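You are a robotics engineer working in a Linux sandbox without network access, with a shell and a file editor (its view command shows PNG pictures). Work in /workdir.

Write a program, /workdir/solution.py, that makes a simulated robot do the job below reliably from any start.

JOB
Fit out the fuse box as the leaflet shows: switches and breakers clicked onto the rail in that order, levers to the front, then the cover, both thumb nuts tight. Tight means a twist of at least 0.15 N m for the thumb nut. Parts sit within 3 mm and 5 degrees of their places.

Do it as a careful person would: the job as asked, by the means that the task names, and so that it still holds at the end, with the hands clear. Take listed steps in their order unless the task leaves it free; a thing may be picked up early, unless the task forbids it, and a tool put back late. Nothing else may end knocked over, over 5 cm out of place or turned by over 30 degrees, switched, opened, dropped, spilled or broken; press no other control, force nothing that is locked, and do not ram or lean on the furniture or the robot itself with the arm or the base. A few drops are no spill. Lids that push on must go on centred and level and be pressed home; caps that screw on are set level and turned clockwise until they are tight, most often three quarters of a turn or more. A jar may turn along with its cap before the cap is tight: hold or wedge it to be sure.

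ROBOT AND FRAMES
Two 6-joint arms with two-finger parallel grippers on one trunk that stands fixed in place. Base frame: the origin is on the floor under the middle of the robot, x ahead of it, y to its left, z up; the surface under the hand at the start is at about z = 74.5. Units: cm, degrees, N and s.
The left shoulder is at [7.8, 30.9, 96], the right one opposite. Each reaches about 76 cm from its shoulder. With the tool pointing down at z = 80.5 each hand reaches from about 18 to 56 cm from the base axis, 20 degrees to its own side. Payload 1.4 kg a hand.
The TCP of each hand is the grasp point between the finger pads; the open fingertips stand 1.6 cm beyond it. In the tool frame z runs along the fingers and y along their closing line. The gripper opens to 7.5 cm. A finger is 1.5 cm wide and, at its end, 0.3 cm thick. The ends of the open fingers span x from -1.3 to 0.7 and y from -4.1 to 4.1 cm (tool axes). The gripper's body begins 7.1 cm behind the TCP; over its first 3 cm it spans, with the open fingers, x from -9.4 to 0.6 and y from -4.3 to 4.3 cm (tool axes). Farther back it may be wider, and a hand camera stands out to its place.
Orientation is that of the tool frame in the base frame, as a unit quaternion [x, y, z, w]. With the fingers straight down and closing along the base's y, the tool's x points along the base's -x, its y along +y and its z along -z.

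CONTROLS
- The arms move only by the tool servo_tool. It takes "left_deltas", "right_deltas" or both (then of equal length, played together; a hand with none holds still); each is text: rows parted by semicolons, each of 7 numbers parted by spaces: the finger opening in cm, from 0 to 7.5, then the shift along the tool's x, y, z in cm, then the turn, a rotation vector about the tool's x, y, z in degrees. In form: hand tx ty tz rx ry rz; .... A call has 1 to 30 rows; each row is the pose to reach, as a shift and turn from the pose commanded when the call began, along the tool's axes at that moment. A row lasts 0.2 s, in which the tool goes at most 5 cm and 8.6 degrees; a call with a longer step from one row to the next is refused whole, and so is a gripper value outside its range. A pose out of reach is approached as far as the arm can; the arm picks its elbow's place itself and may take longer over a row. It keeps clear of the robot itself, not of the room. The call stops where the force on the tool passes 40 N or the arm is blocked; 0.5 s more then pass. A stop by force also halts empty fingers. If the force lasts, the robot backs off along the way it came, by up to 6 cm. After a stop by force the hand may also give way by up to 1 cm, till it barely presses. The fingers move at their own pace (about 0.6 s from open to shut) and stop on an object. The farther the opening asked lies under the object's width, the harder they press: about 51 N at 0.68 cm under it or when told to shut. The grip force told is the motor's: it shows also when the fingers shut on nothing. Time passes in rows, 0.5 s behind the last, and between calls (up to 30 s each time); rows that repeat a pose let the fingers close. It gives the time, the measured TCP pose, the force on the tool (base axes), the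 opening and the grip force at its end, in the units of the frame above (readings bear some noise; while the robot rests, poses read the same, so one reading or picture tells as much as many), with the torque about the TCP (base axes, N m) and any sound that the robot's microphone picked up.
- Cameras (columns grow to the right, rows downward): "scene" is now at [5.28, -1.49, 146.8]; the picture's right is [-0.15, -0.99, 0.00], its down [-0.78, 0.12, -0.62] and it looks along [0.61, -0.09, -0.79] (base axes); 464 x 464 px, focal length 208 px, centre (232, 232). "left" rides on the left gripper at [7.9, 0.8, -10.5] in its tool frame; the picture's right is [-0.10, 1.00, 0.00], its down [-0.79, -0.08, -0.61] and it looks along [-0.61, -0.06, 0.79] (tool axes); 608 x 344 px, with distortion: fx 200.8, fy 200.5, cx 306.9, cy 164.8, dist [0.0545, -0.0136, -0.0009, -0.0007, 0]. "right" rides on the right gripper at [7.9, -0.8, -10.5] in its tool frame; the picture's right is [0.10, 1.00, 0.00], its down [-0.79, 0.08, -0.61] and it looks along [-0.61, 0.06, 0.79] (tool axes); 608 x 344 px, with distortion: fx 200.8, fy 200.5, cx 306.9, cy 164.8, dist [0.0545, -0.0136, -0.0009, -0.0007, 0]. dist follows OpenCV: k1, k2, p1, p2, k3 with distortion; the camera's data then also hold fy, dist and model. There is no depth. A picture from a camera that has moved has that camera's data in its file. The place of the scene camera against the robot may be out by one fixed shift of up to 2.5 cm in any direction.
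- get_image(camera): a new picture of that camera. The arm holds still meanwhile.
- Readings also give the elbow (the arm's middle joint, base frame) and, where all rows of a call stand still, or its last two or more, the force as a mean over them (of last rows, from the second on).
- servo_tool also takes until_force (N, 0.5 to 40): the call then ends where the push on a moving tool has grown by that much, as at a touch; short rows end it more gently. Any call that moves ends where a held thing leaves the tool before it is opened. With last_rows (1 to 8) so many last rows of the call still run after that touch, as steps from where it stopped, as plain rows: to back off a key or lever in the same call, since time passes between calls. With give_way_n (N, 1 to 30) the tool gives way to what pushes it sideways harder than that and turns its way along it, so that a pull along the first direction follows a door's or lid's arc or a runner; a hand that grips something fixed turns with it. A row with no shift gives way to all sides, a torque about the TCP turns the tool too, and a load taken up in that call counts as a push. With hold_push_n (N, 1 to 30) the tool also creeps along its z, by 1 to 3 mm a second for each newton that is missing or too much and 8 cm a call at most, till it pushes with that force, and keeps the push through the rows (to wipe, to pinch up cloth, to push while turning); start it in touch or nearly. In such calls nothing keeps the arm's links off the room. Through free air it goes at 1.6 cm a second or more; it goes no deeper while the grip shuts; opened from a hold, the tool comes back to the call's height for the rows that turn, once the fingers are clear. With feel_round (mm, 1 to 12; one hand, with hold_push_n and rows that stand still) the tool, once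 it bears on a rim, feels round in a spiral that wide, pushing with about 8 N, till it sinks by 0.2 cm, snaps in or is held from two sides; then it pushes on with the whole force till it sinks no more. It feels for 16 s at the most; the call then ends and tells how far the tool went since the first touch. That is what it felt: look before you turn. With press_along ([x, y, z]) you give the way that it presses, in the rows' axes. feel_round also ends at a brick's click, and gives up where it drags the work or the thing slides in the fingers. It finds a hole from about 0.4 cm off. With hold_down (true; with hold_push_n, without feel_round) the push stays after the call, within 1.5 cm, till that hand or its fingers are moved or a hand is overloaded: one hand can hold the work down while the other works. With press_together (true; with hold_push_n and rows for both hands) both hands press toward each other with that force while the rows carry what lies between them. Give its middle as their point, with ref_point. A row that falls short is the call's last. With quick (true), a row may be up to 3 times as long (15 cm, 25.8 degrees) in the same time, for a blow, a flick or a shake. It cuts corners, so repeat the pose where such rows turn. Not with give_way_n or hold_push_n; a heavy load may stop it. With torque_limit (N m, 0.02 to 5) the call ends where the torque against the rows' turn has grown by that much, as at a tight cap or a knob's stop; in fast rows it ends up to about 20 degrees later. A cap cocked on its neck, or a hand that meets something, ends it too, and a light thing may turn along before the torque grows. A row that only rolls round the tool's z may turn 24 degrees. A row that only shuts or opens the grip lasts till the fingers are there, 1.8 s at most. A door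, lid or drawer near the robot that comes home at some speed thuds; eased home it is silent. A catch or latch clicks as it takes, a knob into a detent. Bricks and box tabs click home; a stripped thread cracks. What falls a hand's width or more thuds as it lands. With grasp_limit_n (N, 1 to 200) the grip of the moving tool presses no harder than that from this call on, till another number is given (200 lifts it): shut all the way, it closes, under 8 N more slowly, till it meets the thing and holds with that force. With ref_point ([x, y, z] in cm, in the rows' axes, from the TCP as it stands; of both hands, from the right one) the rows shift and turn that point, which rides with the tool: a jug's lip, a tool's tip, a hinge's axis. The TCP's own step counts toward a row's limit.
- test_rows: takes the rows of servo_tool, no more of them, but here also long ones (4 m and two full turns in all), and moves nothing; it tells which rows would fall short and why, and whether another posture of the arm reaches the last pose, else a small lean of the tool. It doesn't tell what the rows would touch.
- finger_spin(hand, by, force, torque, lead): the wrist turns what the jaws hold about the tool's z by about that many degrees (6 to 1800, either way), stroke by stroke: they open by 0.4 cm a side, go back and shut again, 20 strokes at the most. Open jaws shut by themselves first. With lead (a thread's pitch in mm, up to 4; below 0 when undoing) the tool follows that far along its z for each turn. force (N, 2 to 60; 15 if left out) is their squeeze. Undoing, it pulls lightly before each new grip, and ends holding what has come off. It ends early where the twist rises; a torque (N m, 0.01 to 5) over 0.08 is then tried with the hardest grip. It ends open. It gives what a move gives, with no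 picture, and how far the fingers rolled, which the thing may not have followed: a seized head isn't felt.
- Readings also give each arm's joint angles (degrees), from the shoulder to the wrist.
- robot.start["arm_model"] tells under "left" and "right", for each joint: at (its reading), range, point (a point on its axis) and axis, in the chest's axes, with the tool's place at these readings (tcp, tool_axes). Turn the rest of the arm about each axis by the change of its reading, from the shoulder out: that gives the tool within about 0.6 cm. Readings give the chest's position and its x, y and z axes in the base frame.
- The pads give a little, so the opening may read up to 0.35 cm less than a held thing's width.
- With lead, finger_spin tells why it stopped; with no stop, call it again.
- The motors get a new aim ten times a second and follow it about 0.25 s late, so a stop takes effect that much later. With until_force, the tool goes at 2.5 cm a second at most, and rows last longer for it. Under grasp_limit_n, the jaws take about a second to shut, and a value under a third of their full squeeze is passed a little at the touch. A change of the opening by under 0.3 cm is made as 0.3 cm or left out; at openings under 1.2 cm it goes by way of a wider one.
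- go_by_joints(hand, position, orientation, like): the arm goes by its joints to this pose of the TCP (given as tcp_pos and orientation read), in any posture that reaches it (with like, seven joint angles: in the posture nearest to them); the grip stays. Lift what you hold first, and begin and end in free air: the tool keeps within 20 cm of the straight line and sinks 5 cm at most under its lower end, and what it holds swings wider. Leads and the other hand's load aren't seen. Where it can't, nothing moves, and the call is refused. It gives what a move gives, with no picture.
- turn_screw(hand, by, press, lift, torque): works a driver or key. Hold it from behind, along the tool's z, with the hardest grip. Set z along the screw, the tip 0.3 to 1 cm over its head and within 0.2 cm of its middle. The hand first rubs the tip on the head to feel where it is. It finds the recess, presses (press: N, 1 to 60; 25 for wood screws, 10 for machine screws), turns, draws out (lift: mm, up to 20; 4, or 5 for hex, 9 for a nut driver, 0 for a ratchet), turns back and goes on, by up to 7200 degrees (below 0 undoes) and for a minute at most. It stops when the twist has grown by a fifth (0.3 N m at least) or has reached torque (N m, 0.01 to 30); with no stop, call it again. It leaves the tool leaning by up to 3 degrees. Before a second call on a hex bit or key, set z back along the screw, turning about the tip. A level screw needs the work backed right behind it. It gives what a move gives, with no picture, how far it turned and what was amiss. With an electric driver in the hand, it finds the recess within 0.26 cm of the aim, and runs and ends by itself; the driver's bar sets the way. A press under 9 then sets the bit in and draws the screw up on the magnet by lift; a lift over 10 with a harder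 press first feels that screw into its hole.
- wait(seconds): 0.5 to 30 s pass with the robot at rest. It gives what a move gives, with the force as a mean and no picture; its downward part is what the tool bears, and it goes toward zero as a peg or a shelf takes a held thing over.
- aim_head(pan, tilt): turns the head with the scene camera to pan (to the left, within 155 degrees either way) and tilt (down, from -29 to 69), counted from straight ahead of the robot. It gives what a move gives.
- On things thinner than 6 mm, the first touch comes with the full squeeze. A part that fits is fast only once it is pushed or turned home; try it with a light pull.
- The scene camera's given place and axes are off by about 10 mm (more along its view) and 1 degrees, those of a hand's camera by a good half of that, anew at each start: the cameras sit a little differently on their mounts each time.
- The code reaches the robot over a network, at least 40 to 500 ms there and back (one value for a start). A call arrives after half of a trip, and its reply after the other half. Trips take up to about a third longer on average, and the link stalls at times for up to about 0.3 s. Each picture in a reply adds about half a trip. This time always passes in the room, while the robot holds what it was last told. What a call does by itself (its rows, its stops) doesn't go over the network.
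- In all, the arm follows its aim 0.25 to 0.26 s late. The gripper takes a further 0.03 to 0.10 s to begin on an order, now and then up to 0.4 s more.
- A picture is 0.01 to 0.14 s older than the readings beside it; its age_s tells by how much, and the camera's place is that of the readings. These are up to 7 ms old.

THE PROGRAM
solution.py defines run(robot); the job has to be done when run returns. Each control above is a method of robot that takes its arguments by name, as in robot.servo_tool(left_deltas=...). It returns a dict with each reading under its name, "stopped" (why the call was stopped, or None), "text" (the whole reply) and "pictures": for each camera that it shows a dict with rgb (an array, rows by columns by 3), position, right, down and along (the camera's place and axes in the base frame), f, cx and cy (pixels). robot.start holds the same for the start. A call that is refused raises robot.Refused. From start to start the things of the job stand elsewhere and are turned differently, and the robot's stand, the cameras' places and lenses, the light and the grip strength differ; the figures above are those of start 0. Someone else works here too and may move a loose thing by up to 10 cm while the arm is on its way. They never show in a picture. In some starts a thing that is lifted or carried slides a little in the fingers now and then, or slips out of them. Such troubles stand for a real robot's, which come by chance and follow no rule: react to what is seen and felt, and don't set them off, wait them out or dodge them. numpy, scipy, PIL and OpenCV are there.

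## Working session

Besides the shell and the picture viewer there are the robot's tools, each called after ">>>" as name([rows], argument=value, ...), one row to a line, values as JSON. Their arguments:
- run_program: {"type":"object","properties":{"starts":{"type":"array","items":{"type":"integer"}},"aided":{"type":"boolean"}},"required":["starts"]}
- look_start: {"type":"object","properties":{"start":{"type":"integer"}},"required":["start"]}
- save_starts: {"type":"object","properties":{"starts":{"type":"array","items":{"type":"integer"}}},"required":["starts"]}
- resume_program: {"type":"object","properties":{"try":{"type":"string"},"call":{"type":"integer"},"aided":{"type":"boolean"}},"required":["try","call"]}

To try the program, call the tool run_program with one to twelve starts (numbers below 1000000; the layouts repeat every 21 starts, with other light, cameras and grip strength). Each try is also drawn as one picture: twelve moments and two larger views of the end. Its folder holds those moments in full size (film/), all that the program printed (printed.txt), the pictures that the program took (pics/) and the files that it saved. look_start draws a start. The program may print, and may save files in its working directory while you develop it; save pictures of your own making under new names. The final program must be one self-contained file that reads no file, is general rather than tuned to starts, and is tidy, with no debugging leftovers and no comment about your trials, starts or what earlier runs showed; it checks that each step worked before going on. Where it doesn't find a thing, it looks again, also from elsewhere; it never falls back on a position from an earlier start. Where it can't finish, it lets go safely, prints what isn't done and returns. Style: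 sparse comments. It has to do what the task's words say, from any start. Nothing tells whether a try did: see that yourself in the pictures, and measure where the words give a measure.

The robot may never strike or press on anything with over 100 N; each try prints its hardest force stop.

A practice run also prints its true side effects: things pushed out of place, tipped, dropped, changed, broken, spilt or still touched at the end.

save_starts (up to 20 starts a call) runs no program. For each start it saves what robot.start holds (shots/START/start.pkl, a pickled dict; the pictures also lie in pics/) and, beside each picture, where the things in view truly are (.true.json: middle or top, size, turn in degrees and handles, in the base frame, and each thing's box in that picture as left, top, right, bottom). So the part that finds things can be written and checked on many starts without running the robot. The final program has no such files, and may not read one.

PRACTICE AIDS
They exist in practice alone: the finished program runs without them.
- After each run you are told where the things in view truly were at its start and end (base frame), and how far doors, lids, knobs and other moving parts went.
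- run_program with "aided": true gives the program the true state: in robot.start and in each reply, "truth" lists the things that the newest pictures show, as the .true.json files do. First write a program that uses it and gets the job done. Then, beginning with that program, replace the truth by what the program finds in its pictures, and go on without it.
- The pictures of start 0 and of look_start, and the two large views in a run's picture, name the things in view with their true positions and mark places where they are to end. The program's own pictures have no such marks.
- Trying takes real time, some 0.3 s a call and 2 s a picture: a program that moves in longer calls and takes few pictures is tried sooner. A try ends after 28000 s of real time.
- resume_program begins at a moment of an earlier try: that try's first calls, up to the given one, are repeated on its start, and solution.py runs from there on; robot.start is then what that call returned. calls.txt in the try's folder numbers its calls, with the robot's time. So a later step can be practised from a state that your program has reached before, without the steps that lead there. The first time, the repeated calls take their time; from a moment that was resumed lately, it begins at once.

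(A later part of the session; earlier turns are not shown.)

```bash
cd /workdir; cat src/[a-z]_*.py > solution.py; for r in $(ls -d runs/03[2-9]_start64); do echo $r; grep -E "SETBACK|PLAN|REL thumb|RANK" $r/notes.txt | cut -c1-220 | head -40; done
```

```text
runs/032_start64
[10]    RANK thumb nut 35 [ 33.9 -51.1  75.8] t163 y-89 [0.8]; [ 33.8 -50.9  75.8] t110 y-83 [0.7]; [ 33.6 -51.1  75.8] t82 y121 [0.6]; cpu 6
[12]    RANK thumb nut 39 [ 33.4 -51.5  75.8] t164 y-74 [0.8 0.3]; [ 32.9 -51.3  75.8] t11 y1 [0.2 0.6]; [ 33.4 -51.   75.7] t112 y-88 [0.7 0.1]; cpu 10
[14]    RANK thumb nut 29 [ 33.4 -51.5  75.8] t164 y-74 [ 0.9  0.5 -0.1]; [ 33.7 -51.1  76. ] t75 y118 [0.5 0.3 0.2]; [ 33.3 -50.8  75.9] t7 y1 [0.2 0.5 0.1]; cpu 17
[17]    RANK thumb nut 37 [ 33.5 -50.5  76. ] t8 y1 [0.3 0.5 0.2 0.2]; [ 33.4 -51.5  75.8] t164 y-74 [ 0.9  0.5 -0.1 -0. ]; [ 33.8 -51.   76. ] t75 y120 [0.4 0.4 0.3 0.1]; cpu 24
[17] PLAN thumb nut r w2.4 at [ 33. -50.  77.] z[ 0.2 -0.6 -0.8] m6.5 c0.9 > r w2.4 at [28. 23. 77.] z[ 0.2  0.6 -0.8] m4.5 c0.8 > l w2.4 at [28. 24. 77.] z[ 0. -0. -1.] m8.4 c0.0 > l w2.4 at [39. 10. 85.] z[-0.  0. -1.]
[20] SETBACK the thumb nut is not where it should be
[20] REL thumb nut [ -4.78 -60.42  -7.16   4.82 -11.91   1.31] TRUE [  0.  -11.8   8.9] yaw 23.0 tilt 0 box [38.8 -1.9] 0 TRUE [ -4.9 -49.1   1.1] yaw -72.0 tilt 75 box [38.8 -1.9] 0
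[26]    RANK thumb nut 49 [ 33.6 -51.1  76. ] t168 y20 [0.6]; [ 33.8 -51.2  75.6] t83 y121 [0.6]; [ 33.4 -50.7  76.4] t118 y-74 [0.5]; cpu 36
[28]    RANK thumb nut 42 [ 33.5 -51.4  75.8] t160 y-19 [0.6 0.5]; [ 33.6 -51.2  75.6] t85 y124 [0.6 0.5]; [ 33.  -50.8  76.1] t15 y28 [0.5 0.3]; cpu 41
[30]    RANK thumb nut 30 [ 33.8 -51.1  75.6] t83 y120 [0.7 0.5 0.2]; [ 33.5 -51.4  75.8] t160 y-19 [ 0.5  0.6 -0.3]; [ 33.6 -51.3  75.7] t65 y134 [ 0.1  0.8 -0.1]; cpu 49
[34]    RANK thumb nut 28 [ 33.8 -51.1  75.6] t83 y120 [ 0.6  0.5  0.2 -0. ]; [ 33.9 -51.   75.8] t158 y-40 [ 0.5  0.6 -0.3  0.2]; [ 33.3 -50.7  75.6] t1 y149 [ 0.6  0.2 -0.   0.2]; cpu 57
[38]    RANK thumb nut 68 [ 33.2 -51.4  75.4] t82 y116 [ 0.5  0.2 -0.   0.3]; [ 33.5 -51.3  75.5] t92 y-78 [-0.2 -0.1 -0.1  0.8]; [ 32.9 -51.5  77.4] t41 y-102 [-0.3 -0.1  0.3  0.4]; cpu 65
[38] SETBACK the thumb nut can't be gripped where it is
[43]    RANK thumb nut 40 [ 33.7 -50.7  75.9] t110 y-83 [0.6]; [ 33.6 -51.   76.1] t177 y-26 [0.6]; [ 33.5 -50.8  76. ] t11 y151 [0.5]; cpu 73
[45]    RANK thumb nut 44 [ 33.3 -51.   75.9] t111 y-85 [0.6 0.3]; [ 33.9 -51.3  75.2] t72 y134 [0.2 0.5]; [ 34.1 -51.1  75.5] t75 y105 [ 0.5 -0.2]; cpu 81
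[47]    RANK thumb nut 41 [ 33.4 -50.6  76.2] t110 y-87 [0.6 0.3 0. ]; [ 33.9 -51.3  75.2] t72 y134 [ 0.1  0.6 -0.1]; [ 34.1 -51.1  75.6] t79 y108 [ 0.5 -0.2  0.1]; cpu 90
[50]    RANK thumb nut 27 [ 33.5 -50.8  76.2] t112 y-97 [0.5 0.2 0.2 0.5]; [ 33.3 -50.7  75.8] t3 y174 [0.6 0.2 0.1 0.2]; [ 33.5 -50.7  75.9] t85 y-104 [0.2 0.2 0.  0.5]; cpu 99
[50] SETBACK the thumb nut can't be gripped where it is
[53]    RANK thumb nut 47 [ 33.8 -50.8  75.8] t111 y-83 [0.8]; [ 33.9 -50.9  75.6] t91 y-92 [0.8]; [ 33.7 -51.2  75.5] t85 y129 [0.7]; cpu 109
[55]    RANK thumb nut 37 [ 33.6 -51.2  75.4] t86 y129 [0.7 0.7]; [ 32.6 -51.2  76. ] t4 y-155 [0.4 0.7]; [ 33.5 -51.   75.7] t111 y-85 [0.8 0.1]; cpu 114
[57]    RANK thumb nut 30 [ 33.6 -51.2  75.4] t86 y129 [ 0.7  0.8 -0.2]; [ 32.6 -51.2  76. ] t4 y-155 [ 0.4  0.5 -0.1]; [ 33.2 -51.1  76.4] t114 y-20 [-0.1  0.8 -0.3]; cpu 122
[61]    RANK thumb nut 46 [ 33.9 -51.1  75.7] t86 y128 [ 0.7  0.8 -0.2  0.3]; [ 33.3 -50.7  75.8] t3 y-155 [ 0.4  0.5 -0.1  0.4]; [ 34.2 -51.   75.8] t78 y105 [0.3 0.2 0.1 0.2]; cpu 130
[61] PLAN thumb nut r w2.4 at [ 33. -50.  77.] z[ 0.4 -0.6 -0.7] m3.8 c1.0 > r w2.4 at [28. 23. 76.] z[ 0.1  0.7 -0.7] m5.2 c2.5 > l w2.4 at [28. 23. 76.] z[ 0.1  0.4 -0.9] m2.5 c2.4 > l w2.4 at [39. 11. 85.] z[-0.2 -0.8
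[64] SETBACK the thumb nut is not where it should be
[64] REL thumb nut [ -3.6  -62.02  -5.23 -91.38  49.64  97.35] TRUE [  0.  -11.8   8.9] yaw 23.0 tilt 0 box [38.8 -1.9] 0 TRUE [ -4.9 -49.1   1.1] yaw -72.0 tilt 75 box [38.8 -1.9] 0
[70]    RANK thumb nut 41 [ 33.6 -50.9  75.9] t11 y-89 [0.8]; [ 33.7 -51.   76. ] t170 y77 [0.7]; [ 33.6 -50.8  76.1] t120 y-73 [0.7]; cpu 141
[72]    RANK thumb nut 37 [ 33.5 -51.4  76. ] t161 y49 [0.7 0.5]; [ 33.3 -51.   76.1] t120 y-73 [0.7 0.4]; [ 33.3 -50.8  75.7] t13 y88 [0.4 0.7]; cpu 145
[74]    RANK thumb nut 44 [ 33.5 -51.4  76. ] t161 y49 [ 0.8  1.  -0.3]; [ 33.3 -50.8  75.7] t13 y88 [ 0.4  0.9 -0.1]; [ 33.9 -51.4  75.6] t66 y134 [0.2 0.8 0. ]; cpu 153
[77]    RANK thumb nut 26 [ 33.8 -51.3  75.6] t67 y133 [0.7 0.7 0.2 0.1]; [ 33.5 -51.4  76. ] t161 y49 [ 0.8  1.  -0.3 -0.1]; [ 33.4 -50.8  75.7] t12 y88 [ 0.4  0.9 -0.1  0. ]; cpu 162
[81]    RANK thumb nut 29 [ 33.1 -51.1  75.8] t171 y-27 [ 0.4  0.1 -0.3  0.9]; [ 33.6 -51.6  75.6] t66 y133 [ 0.7  0.2 -0.1  0.2]; [ 33.4 -51.4  75.6] t12 y88 [ 0.8 -0.1 -0.1  0.2]; cpu 167
[81] SETBACK the thumb nut can't be gripped where it is
[86]    RANK thumb nut 33 [ 33.6 -51.   75.9] t83 y127 [0.8]; [ 33.6 -51.   76.2] t172 y8 [0.7]; [ 33.5 -50.9  76.1] t102 y124 [0.5]; cpu 174
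[88]    RANK thumb nut 50 [ 33.4 -51.1  75.9] t83 y127 [0.8 0.4]; [ 33.9 -51.4  75.2] t60 y138 [0.2 0.8]; [ 33.5 -51.4  76.1] t164 y-52 [0.6 0.2]; cpu 178
[90]    RANK thumb nut 22 [ 33.6 -51.1  75.8] t80 y123 [0.9 0.4 0.3]; [ 33.5 -51.4  76.1] t164 y-52 [ 0.7  0.8 -0.4]; [ 33.9 -51.4  75.2] t60 y138 [ 0.   0.7 -0. ]; cpu 186
[93]    RANK thumb nut 34 [ 33.8 -51.   76. ] t80 y124 [0.8 0.4 0.2 0.4]; [ 33.3 -50.7  75.9] t166 y-27 [ 0.7  0.8 -0.4  0. ]; [ 33.3 -50.6  75.7] t2 y116 [ 0.5  0.1 -0.1  0.1]; cpu 192
[93] PLAN thumb nut r w2.4 at [ 33. -49.  78.] z[ 0.2 -0.8 -0.6] m5.8 c1.2 > r w2.4 at [ 28. -27.  77.] z[-0.5 -0.1 -0.9] m6.7 c0.5 > r w2.4 at [ 28. -27.  77.] z[-0.2 -0.  -1. ] m8.4 c0.1 > r w2.4 at [39. 10. 85.] z[-0.
[96] REL thumb nut [ -3.55 -62.02  -6.29 -84.57  45.81  98.33] TRUE [  0.  -11.8   8.9] yaw 23.0 tilt 0 box [38.8 -1.9] 0 TRUE [ -4.9 -49.1   1.1] yaw -72.0 tilt 75 box [38.8 -1.9] 0
[99] REL thumb nut [ -3.06 -62.47  -6.42 -87.27  42.29 102.04] TRUE [  0.  -11.8   8.9] yaw 23.0 tilt 0 box [38.8 -1.9] 0 TRUE [ -4.9 -49.1   1.1] yaw -72.0 tilt 75 box [38.8 -1.9] 0
[107] PLAN thumb nut r w2.4 at [ 29. -27.  77.] z[-0.5 -0.1 -0.9] m6.7 c0.2 > r w2.4 at [ 28. -27.  77.] z[-0.2 -0.  -1. ] m8.4 c0.1 > r w2.4 at [39. 10. 85.] z[-0.1  0.2 -1. ] m2.4 c0.4 3 1.5s
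[118] PLAN thumb nut r w2.4 at [ 28. -27.  77.] z[-0.2 -0.  -1. ] m8.5 c0.1 > r w2.4 at [39. 10. 85.] z[-0.1  0.2 -1. ] m2.3 c0.4 2 1.5s
runs/033_start64
[10]    RANK thumb nut 18 [ 34.9 -43.   75.8] t115 y55 [1.2]; [ 35.  -43.1  75.6] t70 y83 [0.9]; [ 35.2 -41.5  76.1] t162 y-164 [0.2]; cpu 7
[12]    RANK thumb nut 52 [ 35.  -43.   75.5] t70 y84 [0.9 0.4]; [ 34.4 -42.1  75.5] t114 y51 [1.3 0. ]; [ 34.3 -42.9  77.1] t54 y-90 [0.4 0.4]; cpu 15
[14]    RANK thumb nut 28 [ 34.8 -42.   75.7] t72 y85 [1.  0.5 0.2]; [ 33.7 -41.8  76.8] t55 y-90 [0.3 0.4 0.2]; [ 35.  -41.8  76.1] t72 y142 [0.1 0.4 0.1]; cpu 19
[16]    RANK thumb nut 36 [ 35.  -42.9  75.8] t71 y82 [ 0.8 -0.4  0.3  2.2]; [ 34.9 -42.6  76.6] t59 y-93 [0.4 0.3 0.2 1.1]; [ 35.1 -42.3  75.9] t16 y-59 [-0.1  0.3 -0.1  1.1]; cpu 24
[16] PLAN thumb nut r w2.4 at [ 35. -42.  77.] z[ 0.3  0.1 -1. ] m5.0 c2.6 > r w2.4 at [ 28. -26.  77.] z[ 0.3 -0.  -1. ] m2.4 c2.9 > l w2.4 at [ 28. -26.  76.] z[ 0.1 -0.6 -0.8] m2.7 c2.4 > l w2.4 at [39. 24. 76.] z[ 0.
[20] REL thumb nut [ -3.85 -54.32  -6.59 -49.64  61.84  70.83] TRUE [  0.  -11.8   8.9] yaw 23.0 tilt 0 box [38.8 -1.9] 0 TRUE [ -3.8 -41.    1.1] yaw 269.0 tilt 75 box [38.8 -1.9] 0
[23] REL thumb nut [ -3.83 -54.33  -6.57 -49.65  63.02  70.91] TRUE [  0.  -11.8   8.9] yaw 23.0 tilt 0 box [38.8 -1.9] 0 TRUE [ -3.8 -41.    1.1] yaw 269.0 tilt 75 box [38.8 -1.9] 0
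[28] PLAN thumb nut r w2.4 at [ 28. -26.  77.] z[ 0.3 -0.  -1. ] m2.3 c0.9 > l w2.4 at [ 28. -26.  76.] z[ 0.1 -0.6 -0.8] m2.8 c2.4 > l w2.4 at [39. 24. 76.] z[ 0.6  0.  -0.8] m5.8 c2.4 > l w2.4 at [39. 24. 76.] z[ 0.4  
[39] PLAN thumb nut l w2.4 at [ 27. -26.  76.] z[ 0.1 -0.6 -0.8] m3.1 c2.3 > l w2.4 at [39. 24. 76.] z[ 0.6  0.  -0.8] m5.9 c2.4 > l w2.4 at [39. 24. 76.] z[ 0.4  0.  -0.9] m8.5 c2.2 > l w2.4 at [39. 10. 84.] z[-0.2 -0.8
[44] REL thumb nut [-10.61 -38.24  -6.24 -75.27  62.35  78.44] TRUE [  0.  -11.8   8.9] yaw 23.0 tilt 0 box [38.8 -1.9] 0 TRUE [-11.2 -25.    1.2] yaw -80.0 tilt 90 box [38.8 -1.9] 0
[46] REL thumb nut [-10.4  -38.3   -6.23 -74.89  62.27  78.41] TRUE [  0.  -11.8   8.9] yaw 23.0 tilt 0 box [38.8 -1.9] 0 TRUE [-10.5 -24.9   1.2] yaw -80.0 tilt 90 box [38.8 -1.9] 0
[52] PLAN thumb nut l w2.4 at [39. 24. 77.] z[ 0.6 -0.  -0.8] m5.7 c0.9 > l w2.4 at [39. 24. 76.] z[ 0.4  0.  -0.9] m8.5 c2.2 > l w2.4 at [39. 10. 85.] z[-0.2 -0.8 -0.5] m5.4 c1.7 126 3.0s
[62] PLAN thumb nut l w2.4 at [38. 24. 76.] z[ 0.2  0.  -1. ] m8.2 c2.3 > l w2.4 at [39. 10. 84.] z[-0.  -0.9 -0.3] m2.6 c2.4 5 1.9s
[66] REL thumb nut [   1.39   14.57   -6.54  120.15    1.2  -133.85] TRUE [  0.  -11.8   8.9] yaw 23.0 tilt 0 box [38.8 -1.9] 0 TRUE [-0.6 25.8  1.2] yaw 0.0 tilt 90 box [38.8 -1.9] 0
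[68] REL thumb nut [   1.3    14.49   -6.5   121.24    1.3  -132.78] TRUE [  0.  -11.8   8.9] yaw 23.0 tilt 0 box [38.8 -1.9] 0 TRUE [-0.6 25.8  1.2] yaw 0.0 tilt 90 box [38.8 -1.9] 0
[74] REL thumb nut [   0.91   14.7    -4.2   123.66    1.71 -130.32] TRUE [  0.  -11.8   8.9] yaw 23.0 tilt 0 box [38.8 -1.9] 0 TRUE [-0.8 26.   3.3] yaw 1.0 tilt 90 box [38.8 -1.9] 0
[74] PLAN thumb nut l w2.4 at [39. 10. 84.] z[-0.  -1.  -0.3] m2.0 c2.5 4 1.9s
[78] REL thumb nut [ 0.04 -0.47  4.75  0.11  0.58 -0.07] TRUE [  0.  -11.8   8.9] yaw 23.0 tilt 0 box [38.8 -1.9] 0 TRUE [-0.4 11.6 13.6] yaw 139.0 tilt 2 box [38.8 -1.9] 0
[81] REL thumb nut [-0.04 -0.02  1.78  0.1   0.62 -0.01] TRUE [  0.  -11.8   8.9] yaw 23.0 tilt 0 box [38.8 -1.9] 0 TRUE [ 0.1 11.7 10.6] yaw 139.0 tilt 2 box [38.8 -1.9] 0
[84] REL thumb nut [-0.03  0.02  1.47  0.2   0.6   0.03] TRUE [  0.  -11.8   8.9] yaw 23.0 tilt 0 box [38.8 -1.9] 0 TRUE [ 0.1 11.7 10.3] yaw 139.0 tilt 2 box [38.8 -1.9] 0
[86] REL thumb nut [-0.08 -0.04  0.5  -0.61  0.42  0.26] TRUE [  0.  -11.8   8.9] yaw 23.0 tilt 0 box [38.8 -1.9] 0 TRUE [ 0.1 11.8  9.4] yaw 140.0 tilt 0 box [38.8 -1.9] 0
[88] REL thumb nut [-0.07 -0.04  0.51 -0.55 -0.21  0.23] TRUE [  0.  -11.8   8.9] yaw 23.0 tilt 0 box [38.8 -1.9] 0 TRUE [ 0.1 11.8  9.4] yaw 140.0 tilt 0 box [38.8 -1.9] 0
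[90] REL thumb nut [-0.08 -0.04  0.52 -0.6  -0.31  0.24] TRUE [  0.  -11.8   8.9] yaw 23.0 tilt 0 box [38.8 -1.9] 0 TRUE [ 0.1 11.8  9.4] yaw 141.0 tilt 0 box [38.8 -1.9] 0
[94] REL thumb nut [ 0.03 -0.02  0.36 -0.48 -0.3   0.21] TRUE [  0.  -11.8   8.9] yaw 23.0 tilt 0 box [38.8 -1.9] 0 TRUE [ 0.1 11.8  9.4] yaw 141.0 tilt 0 box [38.8 -1.9] 0
[98] REL thumb nut [ 0.04  0.04  0.25 -0.29 -0.31  0.04] TRUE [  0.  -11.8   8.9] yaw 23.0 tilt 0 box [38.8 -1.9] 0 TRUE [ 0.1 11.8  9.4] yaw 141.0 tilt 0 box [38.8 -1.9] 0
[103] REL thumb nut [ 0.04  0.02  0.15 -0.25 -0.23  0.12] TRUE [  0.  -11.8   8.9] yaw 23.0 tilt 0 box [38.8 -1.9] 0 TRUE [ 0.1 11.8  9.2] yaw 141.0 tilt 0 box [38.8 -1.9] 0
[109] REL thumb nut [ 0.01 -0.01  0.06 -0.11 -0.2   0.02] TRUE [  0.  -11.8   8.9] yaw 23.0 tilt 0 box [38.8 -1.9] 0 TRUE [ 0.1 11.8  9.1] yaw 140.0 tilt 0 box [38.8 -1.9] 0
[118] REL thumb nut [-0.01 -0.04 -0.02 -0.04 -0.17 -0.  ] TRUE [  0.  -11.8   8.9] yaw 23.0 tilt 0 box [38.8 -1.9] 0 TRUE [ 0.1 11.8  8.9] yaw 142.0 tilt 0 box [38.8 -1.9] 0
[124] REL thumb nut [-0.01 -0.02 -0.08 -0.02 -0.19  0.14] TRUE [  0.  -11.8   8.9] yaw 23.0 tilt 0 box [38.8 -1.9] 0 TRUE [ 0.1 11.8  8.9] yaw 129.0 tilt 0 box [38.8 -1.9] 0
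[130] REL thumb nut [ 0.   -0.   -0.13 -0.02 -0.18 -0.04] TRUE [  0.  -11.8   8.9] yaw 23.0 tilt 0 box [38.8 -1.9] 0 TRUE [ 0.1 11.8  8.9] yaw 128.0 tilt 0 box [38.8 -1.9] 0
```

```bash
cd /workdir; cat src/[a-z]_*.py > solution.py; awk 'length>120{print FILENAME": "FNR}' solution.py; python3 -m pyflakes solution.py; python3 -c "import solution"; diff v/solution_029.py solution.py
```

```text
404a405
>         maps["black"] = -np.log1p(-maps["black"].clip(0, 0.9))  # by ratio, so that black stands out in shade too
408a410,415
>     @functools.cached_property
>     def gain(self):
>         """What makes up for the weak contrast in deep shade."""
>         light = cv2.dilate(cv2.medianBlur(self.image.max(2), 5), np.ones((7, 7)))
>         return np.clip(110 / (cv2.blur(light, (5, 5)) + 1), 1, 3)[..., None]
> 
413c420
<             self.blurs[blur] = np.float32(np.gradient(image, axis=(1, 0)))
---
>             self.blurs[blur] = np.float32(np.gradient(image, axis=(1, 0)) * self.gain)
451c458
<         profile = self.sample(grid).mean(2) @ OPPONENT
---
>         profile = self.sample(grid).mean(2) @ OPPONENT * self.sample(at, self.gain)[:, None]
940a948,951
>     def sides(self):
>         """The y of the right and of the left board."""
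>         return np.sort([board.T[1, 3] for board in (self.rack, self.tray)])
> 
1113c1124
<         right, left = sorted(board.T[1, 3] for board in (self.rack, self.tray))
---
>         right, left = self.sides()
1150c1161
<         """The fit near T, with little merit if the tint is wrong, and none if the thing would be inside another."""
---
>         """The fit near T, with less merit if the tint is wrong or it floats, and none if it is inside another thing."""
1157c1168
<             fit.merit *= min(shape.distance(carry(inv(at), points), 1).min() for shape, at in others) > 0.15
---
>             fit.merit *= self.room(carry(inv(camera), points), 1, thing).min() > 0.15
1159a1171,1173
>         if thing in self.nuts:
>             skin = carry(inv(camera) @ fit.T, thing.shape.skin)
>             fit.merit /= 1 + (min(self.room(skin, 3, thing).min().clip(0), skin[:, 2].min() - TABLE_Z) / 2) ** 2
1221c1235
<         right, left = sorted(board.T[1, 3] for board in (self.rack, self.tray))
---
>         right, left = self.sides()
1287,1288c1301,1302
<     sides = [board.T[1, 3] for board in (bench.rack, bench.tray)]
<     spots = np.array(list(itertools.product(range(28, 52, 3), np.arange(min(sides), max(sides) + 9, 3), [TABLE_Z])))
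---
>     right, left = bench.sides()
>     spots = np.array(list(itertools.product(range(28, 52, 3), np.arange(right, left + 9, 3), [TABLE_Z])))
1414c1428,1430
<             arm.trim = trim  # a finger rests on something
---
>             arm.trim = trim  # a finger rests on something; beside a nut it may slide off inward
>             if thing in self.nuts:
>                 arm.fingers(grip.width + 0.1)
1472c1488,1489
<             return self.room(np.array([(*end, TABLE_Z + z) for z in (1, 6)]), 9, thing).min() - 0.03 * (out - 33) ** 2
---
>             room = self.room(np.array([(*end, TABLE_Z + z) for z in (1, 6)]), 9, thing).min()
>             return room - 0.03 * (out - 33) ** 2 - 0.4 * abs(end[1] - np.clip(end[1], *self.sides()))
1609c1626
<         right, left = sorted(board.T[1, 3] - middle[1] for board in (self.rack, self.tray))
---
>         right, left = self.sides() - middle[1]
python3.13: No module named pyflakes
```

>>> run_program(starts=[85,65,66,67,74,77])

```text
start 85: the program ran to its end; ended at 1528 s after 541 calls; force stops 0; side effects: none; picture: runs/034_start85/film.png
truly, at the start (base frame, cm): fuse box cover middle [49.3, -36.0, 77.5], turned -92.0 degrees; red main switch middle [51.6, 36.5, 79.3], turned -91.0 degrees; orange safety switch middle [52.0, 51.5, 79.3], turned -91.0 degrees; purple breaker middle [40.1, 41.3, 79.3], turned -91.0 degrees; yellow breaker middle [40.4, 52.8, 79.3], turned -91.0 degrees; blue breaker middle [51.8, 44.0, 79.3], turned -91.0 degrees; black breaker middle [40.0, 35.8, 79.3], turned -91.0 degrees; green breaker middle [40.3, 47.1, 79.3], turned -91.0 degrees; thumb nut middle [37.6, -30.5, 76.6], turned -171.0 degrees; thumb nut middle [35.0, -42.9, 75.6], turned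 179.0 degrees; fuse box middle [49.0, -2.5, 78.8], turned -90.0 degrees; breaker board middle [46.0, 44.1, 75.3], turned -91.0 degrees; cover board middle [47.3, -35.9, 75.5], turned -92.0 degrees
truly, at the end (base frame, cm): fuse box cover middle [48.5, -1.8, 82.6], turned -89.0 degrees; red main switch middle [48.3, 4.4, 80.2], turned -88.0 degrees; orange safety switch middle [48.4, 0.8, 80.2], turned -88.0 degrees; purple breaker middle [48.5, -1.9, 80.2], turned -88.0 degrees; yellow breaker middle [48.5, -3.7, 80.2], turned -88.0 degrees; blue breaker middle [48.6, -5.5, 80.2], turned -88.0 degrees; black breaker middle [48.6, -7.3, 80.2], turned -88.0 degrees; green breaker middle [48.7, -9.1, 80.2], turned -88.0 degrees; thumb nut middle [48.8, -13.7, 83.4], turned -75.0 degrees; thumb nut middle [48.2, 9.9, 83.4], turned 164.0 degrees; breaker board middle [46.0, 44.1, 75.3], turned -92.0 degrees; cover board middle [47.3, -35.9, 75.5], turned -92.0 degrees; polishing rag middle [38.2, -82.9, 96.1], its own corners [[24.5, -96.2, 96.1], [50.5, -96.6, 96.1], [51.3, -70.4, 96.1], [25.2, -69.9, 96.1]], 100% lying open
truly, parts that move: vice handle turns from 0 (shut) to 4900 (open) degrees: 0 at the start, 0 to 0 on the way, 0 at the end; vice jaw slides from -2 (shut) to 55 (open) mm: -2 at the start, -2 to -2 on the way, -2 at the end
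The fuse box is fitted out.

start 65: the program ran to its end; ended at 1527 s after 545 calls; force stops 0; side effects: none; picture: runs/034_start65/film.png
truly, at the start (base frame, cm): fuse box cover middle [53.5, -46.5, 77.5], turned -90.0 degrees; red main switch middle [59.0, 26.5, 79.3], turned -94.0 degrees; orange safety switch middle [60.0, 41.4, 79.3], turned -94.0 degrees; purple breaker middle [47.8, 31.7, 79.3], turned -94.0 degrees; yellow breaker middle [48.5, 43.2, 79.3], turned -94.0 degrees; blue breaker middle [59.5, 33.9, 79.3], turned -94.0 degrees; black breaker middle [47.4, 26.2, 79.3], turned -94.0 degrees; green breaker middle [48.1, 37.5, 79.3], turned -94.0 degrees; thumb nut middle [43.0, -41.5, 76.8], turned -90.0 degrees; thumb nut middle [43.6, -48.2, 76.6], turned 0.0 degrees; fuse box middle [54.0, -12.5, 78.8], turned -90.0 degrees; breaker board middle [53.7, 34.3, 75.3], turned -94.0 degrees; cover board middle [51.5, -46.5, 75.5], turned -90.0 degrees
truly, at the end (base frame, cm): fuse box cover middle [53.1, -11.1, 82.6], turned -91.0 degrees; red main switch middle [53.3, -4.9, 80.2], turned -91.0 degrees; orange safety switch middle [53.2, -8.5, 80.2], turned -91.0 degrees; purple breaker middle [53.2, -11.2, 80.2], turned -91.0 degrees; yellow breaker middle [53.2, -13.0, 80.2], turned -91.0 degrees; blue breaker middle [53.1, -14.8, 80.2], turned -91.0 degrees; black breaker middle [53.1, -16.6, 80.2], turned -91.0 degrees; green breaker middle [53.1, -18.4, 80.2], turned -91.0 degrees; thumb nut middle [53.4, 0.6, 83.4], turned 62.0 degrees; thumb nut middle [53.0, -23.0, 83.4], turned -88.0 degrees; cover board middle [51.5, -46.5, 75.5], turned -90.0 degrees; breaker board middle [53.7, 34.3, 75.3],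 turned -94.0 degrees
truly, parts that move: vice handle turns from 0 (shut) to 4900 (open) degrees: 0 at the start, 0 to 0 on the way, 0 at the end; vice jaw slides from -2 (shut) to 55 (open) mm: -2 at the start, -2 to -2 on the way, -2 at the end
The fuse box is fitted out.

start 66: the program ran to its end; ended at 1440 s after 575 calls; force stops 0; side effects: none; picture: runs/034_start66/film.png
truly, at the start (base frame, cm): fuse box cover middle [54.6, -36.5, 77.5], turned -91.0 degrees; red main switch middle [58.8, 36.7, 79.3], turned -90.0 degrees; orange safety switch middle [58.9, 51.7, 79.3], turned -90.0 degrees; purple breaker middle [47.2, 41.3, 79.3], turned -90.0 degrees; yellow breaker middle [47.3, 52.8, 79.3], turned -90.0 degrees; blue breaker middle [58.9, 44.2, 79.3], turned -90.0 degrees; black breaker middle [47.2, 35.8, 79.3], turned -90.0 degrees; green breaker middle [47.3, 47.1, 79.3], turned -90.0 degrees; thumb nut middle [44.2, -31.3, 76.8], turned -91.0 degrees; thumb nut middle [42.4, -41.2, 76.6], turned 80.0 degrees; cover board middle [52.6, -36.4, 75.5], turned -91.0 degrees; breaker board middle [53.1, 44.3, 75.3], turned -90.0 degrees; polishing rag middle [43.2, -82.9, 96.1], its own corners [[29.5, -96.2, 96.1], [55.5, -96.6, 96.1], [56.3, -70.4, 96.1], [30.2, -69.9, 96.1]], 100% lying open
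truly, at the end (base frame, cm): fuse box cover middle [53.2, -1.9, 82.6], turned -92.0 degrees; red main switch middle [53.4, 4.4, 80.2], turned -92.0 degrees; orange safety switch middle [53.3, 0.8, 80.2], turned -92.0 degrees; purple breaker middle [53.2, -1.9, 80.2], turned -92.0 degrees; yellow breaker middle [53.1, -3.7, 80.2], turned -92.0 degrees; blue breaker middle [53.1, -5.5, 80.2], turned -92.0 degrees; black breaker middle [53.0, -7.3, 80.2], turned -92.0 degrees; green breaker middle [53.0, -9.1, 80.2], turned -92.0 degrees; thumb nut middle [53.6, 9.9, 83.4], turned -159.0 degrees; thumb nut middle [52.8, -13.7, 83.4], turned -90.0 degrees; breaker board middle [53.0, 44.3, 75.3], turned -90.0 degrees; cover board middle [52.6, -36.4, 75.5], turned -91.0 degrees; polishing rag middle [43.2, -82.9, 96.1], its own corners [[29.5, -96.2, 96.1], [55.5, -96.6, 96.1], [56.3, -70.4, 96.1], [30.2, -69.9, 96.1]], 100% lying open
truly, parts that move: vice handle turns from 0 (shut) to 4900 (open) degrees: 0 at the start, 0 to 0 on the way, 0 at the end; vice jaw slides from -2 (shut) to 55 (open) mm: -2 at the start, -2 to -2 on the way, -2 at the end
red part, try 1: the red part left the fingers
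The fuse box is fitted out.

start 67: the program ran to its end; ended at 1466 s after 530 calls; force stops 0; side effects: none; picture: runs/034_start67/film.png
truly, at the start (base frame, cm): fuse box cover middle [48.5, -45.5, 77.5], turned -90.0 degrees; red main switch middle [55.2, 26.5, 79.3], turned -90.0 degrees; orange safety switch middle [55.2, 41.5, 79.3], turned -90.0 degrees; purple breaker middle [43.6, 31.0, 79.3], turned -90.0 degrees; yellow breaker middle [43.6, 42.5, 79.3], turned -90.0 degrees; blue breaker middle [55.2, 34.0, 79.3], turned -90.0 degrees; black breaker middle [43.6, 25.5, 79.3], turned -90.0 degrees; green breaker middle [43.6, 36.8, 79.3], turned -90.0 degrees; thumb nut middle [38.0, -40.5, 76.8], turned -90.0 degrees; thumb nut middle [37.0, -48.3, 76.6], turned -134.0 degrees; fuse box middle [49.0, -12.5, 78.8], turned -90.0 degrees; breaker board middle [49.4, 34.0, 75.3], turned -90.0 degrees; cover board middle [46.5, -45.5, 75.5], turned -90.0 degrees; vice handle middle [54.3, 74.0, 77.7], turned to 0.0 degrees (shut 0.0, open 4900.0); fuse box leaflet middle [72.6, -18.5, 87.8], turned -90.0 degrees
truly, at the end (base frame, cm): fuse box cover middle [48.7, -11.1, 82.6], turned -91.0 degrees; red main switch middle [48.7, -4.7, 80.2], turned -90.0 degrees; orange safety switch middle [48.7, -8.3, 80.2], turned -90.0 degrees; purple breaker middle [48.7, -11.0, 80.2], turned -90.0 degrees; yellow breaker middle [48.7, -12.8, 80.2], turned -90.0 degrees; blue breaker middle [48.6, -14.6, 80.2], turned -90.0 degrees; black breaker middle [48.6, -16.4, 80.2], turned -90.0 degrees; green breaker middle [48.6, -18.2, 80.2], turned -90.0 degrees; thumb nut middle [48.8, 0.8, 83.4], turned -139.0 degrees; thumb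 nut middle [48.6, -22.8, 83.4], turned 54.0 degrees; cover board middle [46.7, -45.6, 75.5], turned -90.0 degrees; breaker board middle [49.4, 34.0, 75.3], turned -90.0 degrees
truly, parts that move: vice handle turns from 0 (shut) to 4900 (open) degrees: 0 at the start, 0 to 0 on the way, 0 at the end; vice jaw slides from -2 (shut) to 55 (open) mm: -2 at the start, -2 to -2 on the way, -2 at the end
thumb nut, try 1: the thumb nut left the fingers
The fuse box is fitted out.

start 74: the program ran to its end; ended at 1416 s after 511 calls; force stops 0; side effects: none; picture: runs/034_start74/film.png
truly, at the start (base frame, cm): fuse box cover middle [55.2, -46.4, 77.5], turned -94.0 degrees; red main switch middle [58.0, 27.7, 79.3], turned -84.0 degrees; orange safety switch middle [56.4, 42.6, 79.3], turned -84.0 degrees; purple breaker middle [46.0, 31.0, 79.3], turned -84.0 degrees; yellow breaker middle [44.8, 42.4, 79.3], turned -84.0 degrees; blue breaker middle [57.2, 35.2, 79.3], turned -84.0 degrees; black breaker middle [46.6, 25.5, 79.3], turned -84.0 degrees; green breaker middle [45.4, 36.7, 79.3], turned -84.0 degrees; thumb nut middle [45.0, -40.7, 76.8], turned -94.0 degrees; thumb nut middle [43.6, -47.6, 76.6], turned -70.0 degrees; cover board middle [53.2, -46.2, 75.5], turned -94.0 degrees; breaker board middle [51.4, 34.6, 75.3], turned -84.0 degrees
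truly, at the end (base frame, cm): fuse box cover middle [53.0, -10.6, 82.6], turned -89.0 degrees; red main switch middle [52.8, -4.2, 80.2], turned -89.0 degrees; orange safety switch middle [52.9, -7.8, 80.2], turned -89.0 degrees; purple breaker middle [53.0, -10.5, 80.2], turned -89.0 degrees; yellow breaker middle [53.0, -12.3, 80.2], turned -89.0 degrees; blue breaker middle [53.1, -14.1, 80.2], turned -89.0 degrees; black breaker middle [53.1, -15.9, 80.2], turned -89.0 degrees; green breaker middle [53.1, -17.7, 80.2], turned -89.0 degrees; thumb nut middle [52.7, 1.3, 83.4], turned 53.0 degrees; thumb nut middle [53.3, -22.3, 83.4], turned -88.0 degrees; breaker board middle [51.4, 34.6, 75.3], turned -84.0 degrees; cover board middle [53.2, -46.2, 75.5], turned -94.0 degrees
truly, parts that move: vice handle turns from 0 (shut) to 4900 (open) degrees: 0 at the start, 0 to 0 on the way, 0 at the end; vice jaw slides from -2 (shut) to 55 (open) mm: -2 at the start, -2 to -2 on the way, -2 at the end
blue part, try 1: the fingers missed the blue part
The fuse box is fitted out.

start 77: the program ran to its end; ended at 1427 s after 552 calls; force stops 0; side effects: none; picture: runs/034_start77/film.png
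truly, at the start (base frame, cm): fuse box cover middle [53.5, -40.5, 77.5], turned -90.0 degrees; red main switch middle [59.3, 31.0, 79.3], turned -90.0 degrees; orange safety switch middle [59.3, 46.0, 79.3], turned -90.0 degrees; purple breaker middle [47.7, 35.5, 79.3], turned -90.0 degrees; yellow breaker middle [47.7, 47.0, 79.3], turned -90.0 degrees; blue breaker middle [59.3, 38.5, 79.3], turned -90.0 degrees; black breaker middle [47.7, 30.0, 79.3], turned -90.0 degrees; green breaker middle [47.7, 41.3, 79.3], turned -90.0 degrees; thumb nut middle [43.0, -35.5, 76.8], turned -90.0 degrees; thumb nut middle [42.9, -42.5, 76.6], turned -180.0 degrees; cover board middle [51.5, -40.5, 75.5], turned -90.0 degrees; breaker board middle [53.5, 38.5, 75.3], turned -90.0 degrees
truly, at the end (base frame, cm): fuse box cover middle [53.9, -5.8, 82.6], turned -90.0 degrees; red main switch middle [53.8, 0.3, 80.2], turned -90.0 degrees; orange safety switch middle [53.8, -3.3, 80.2], turned -90.0 degrees; purple breaker middle [53.8, -6.0, 80.2], turned -90.0 degrees; yellow breaker middle [53.8, -7.8, 80.2], turned -90.0 degrees; blue breaker middle [53.8, -9.6, 80.2], turned -90.0 degrees; black breaker middle [53.8, -11.4, 80.2], turned -90.0 degrees; green breaker middle [53.8, -13.2, 80.2], turned -90.0 degrees; thumb nut middle [53.8, 5.8, 83.4], turned -152.0 degrees; thumb nut middle [53.7, -17.8, 83.4], turned -102.0 degrees; cover board middle [51.5, -40.5, 75.5], turned -90.0 degrees; breaker board middle [53.5, 38.5, 75.3], turned -90.0 degrees
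truly, parts that move: vice handle turns from 0 (shut) to 4900 (open) degrees: 0 at the start, 0 to 0 on the way, 0 at the end; vice jaw slides from -2 (shut) to 55 (open) mm: -2 at the start, -2 to -2 on the way, -2 at the end
The fuse box is fitted out.
```

```bash
cd /workdir; cp solution.py v/solution_034.py; ls runs | tail -7
```

```text
033_start64
034_start65
034_start66
034_start67
034_start74
034_start77
034_start85
```

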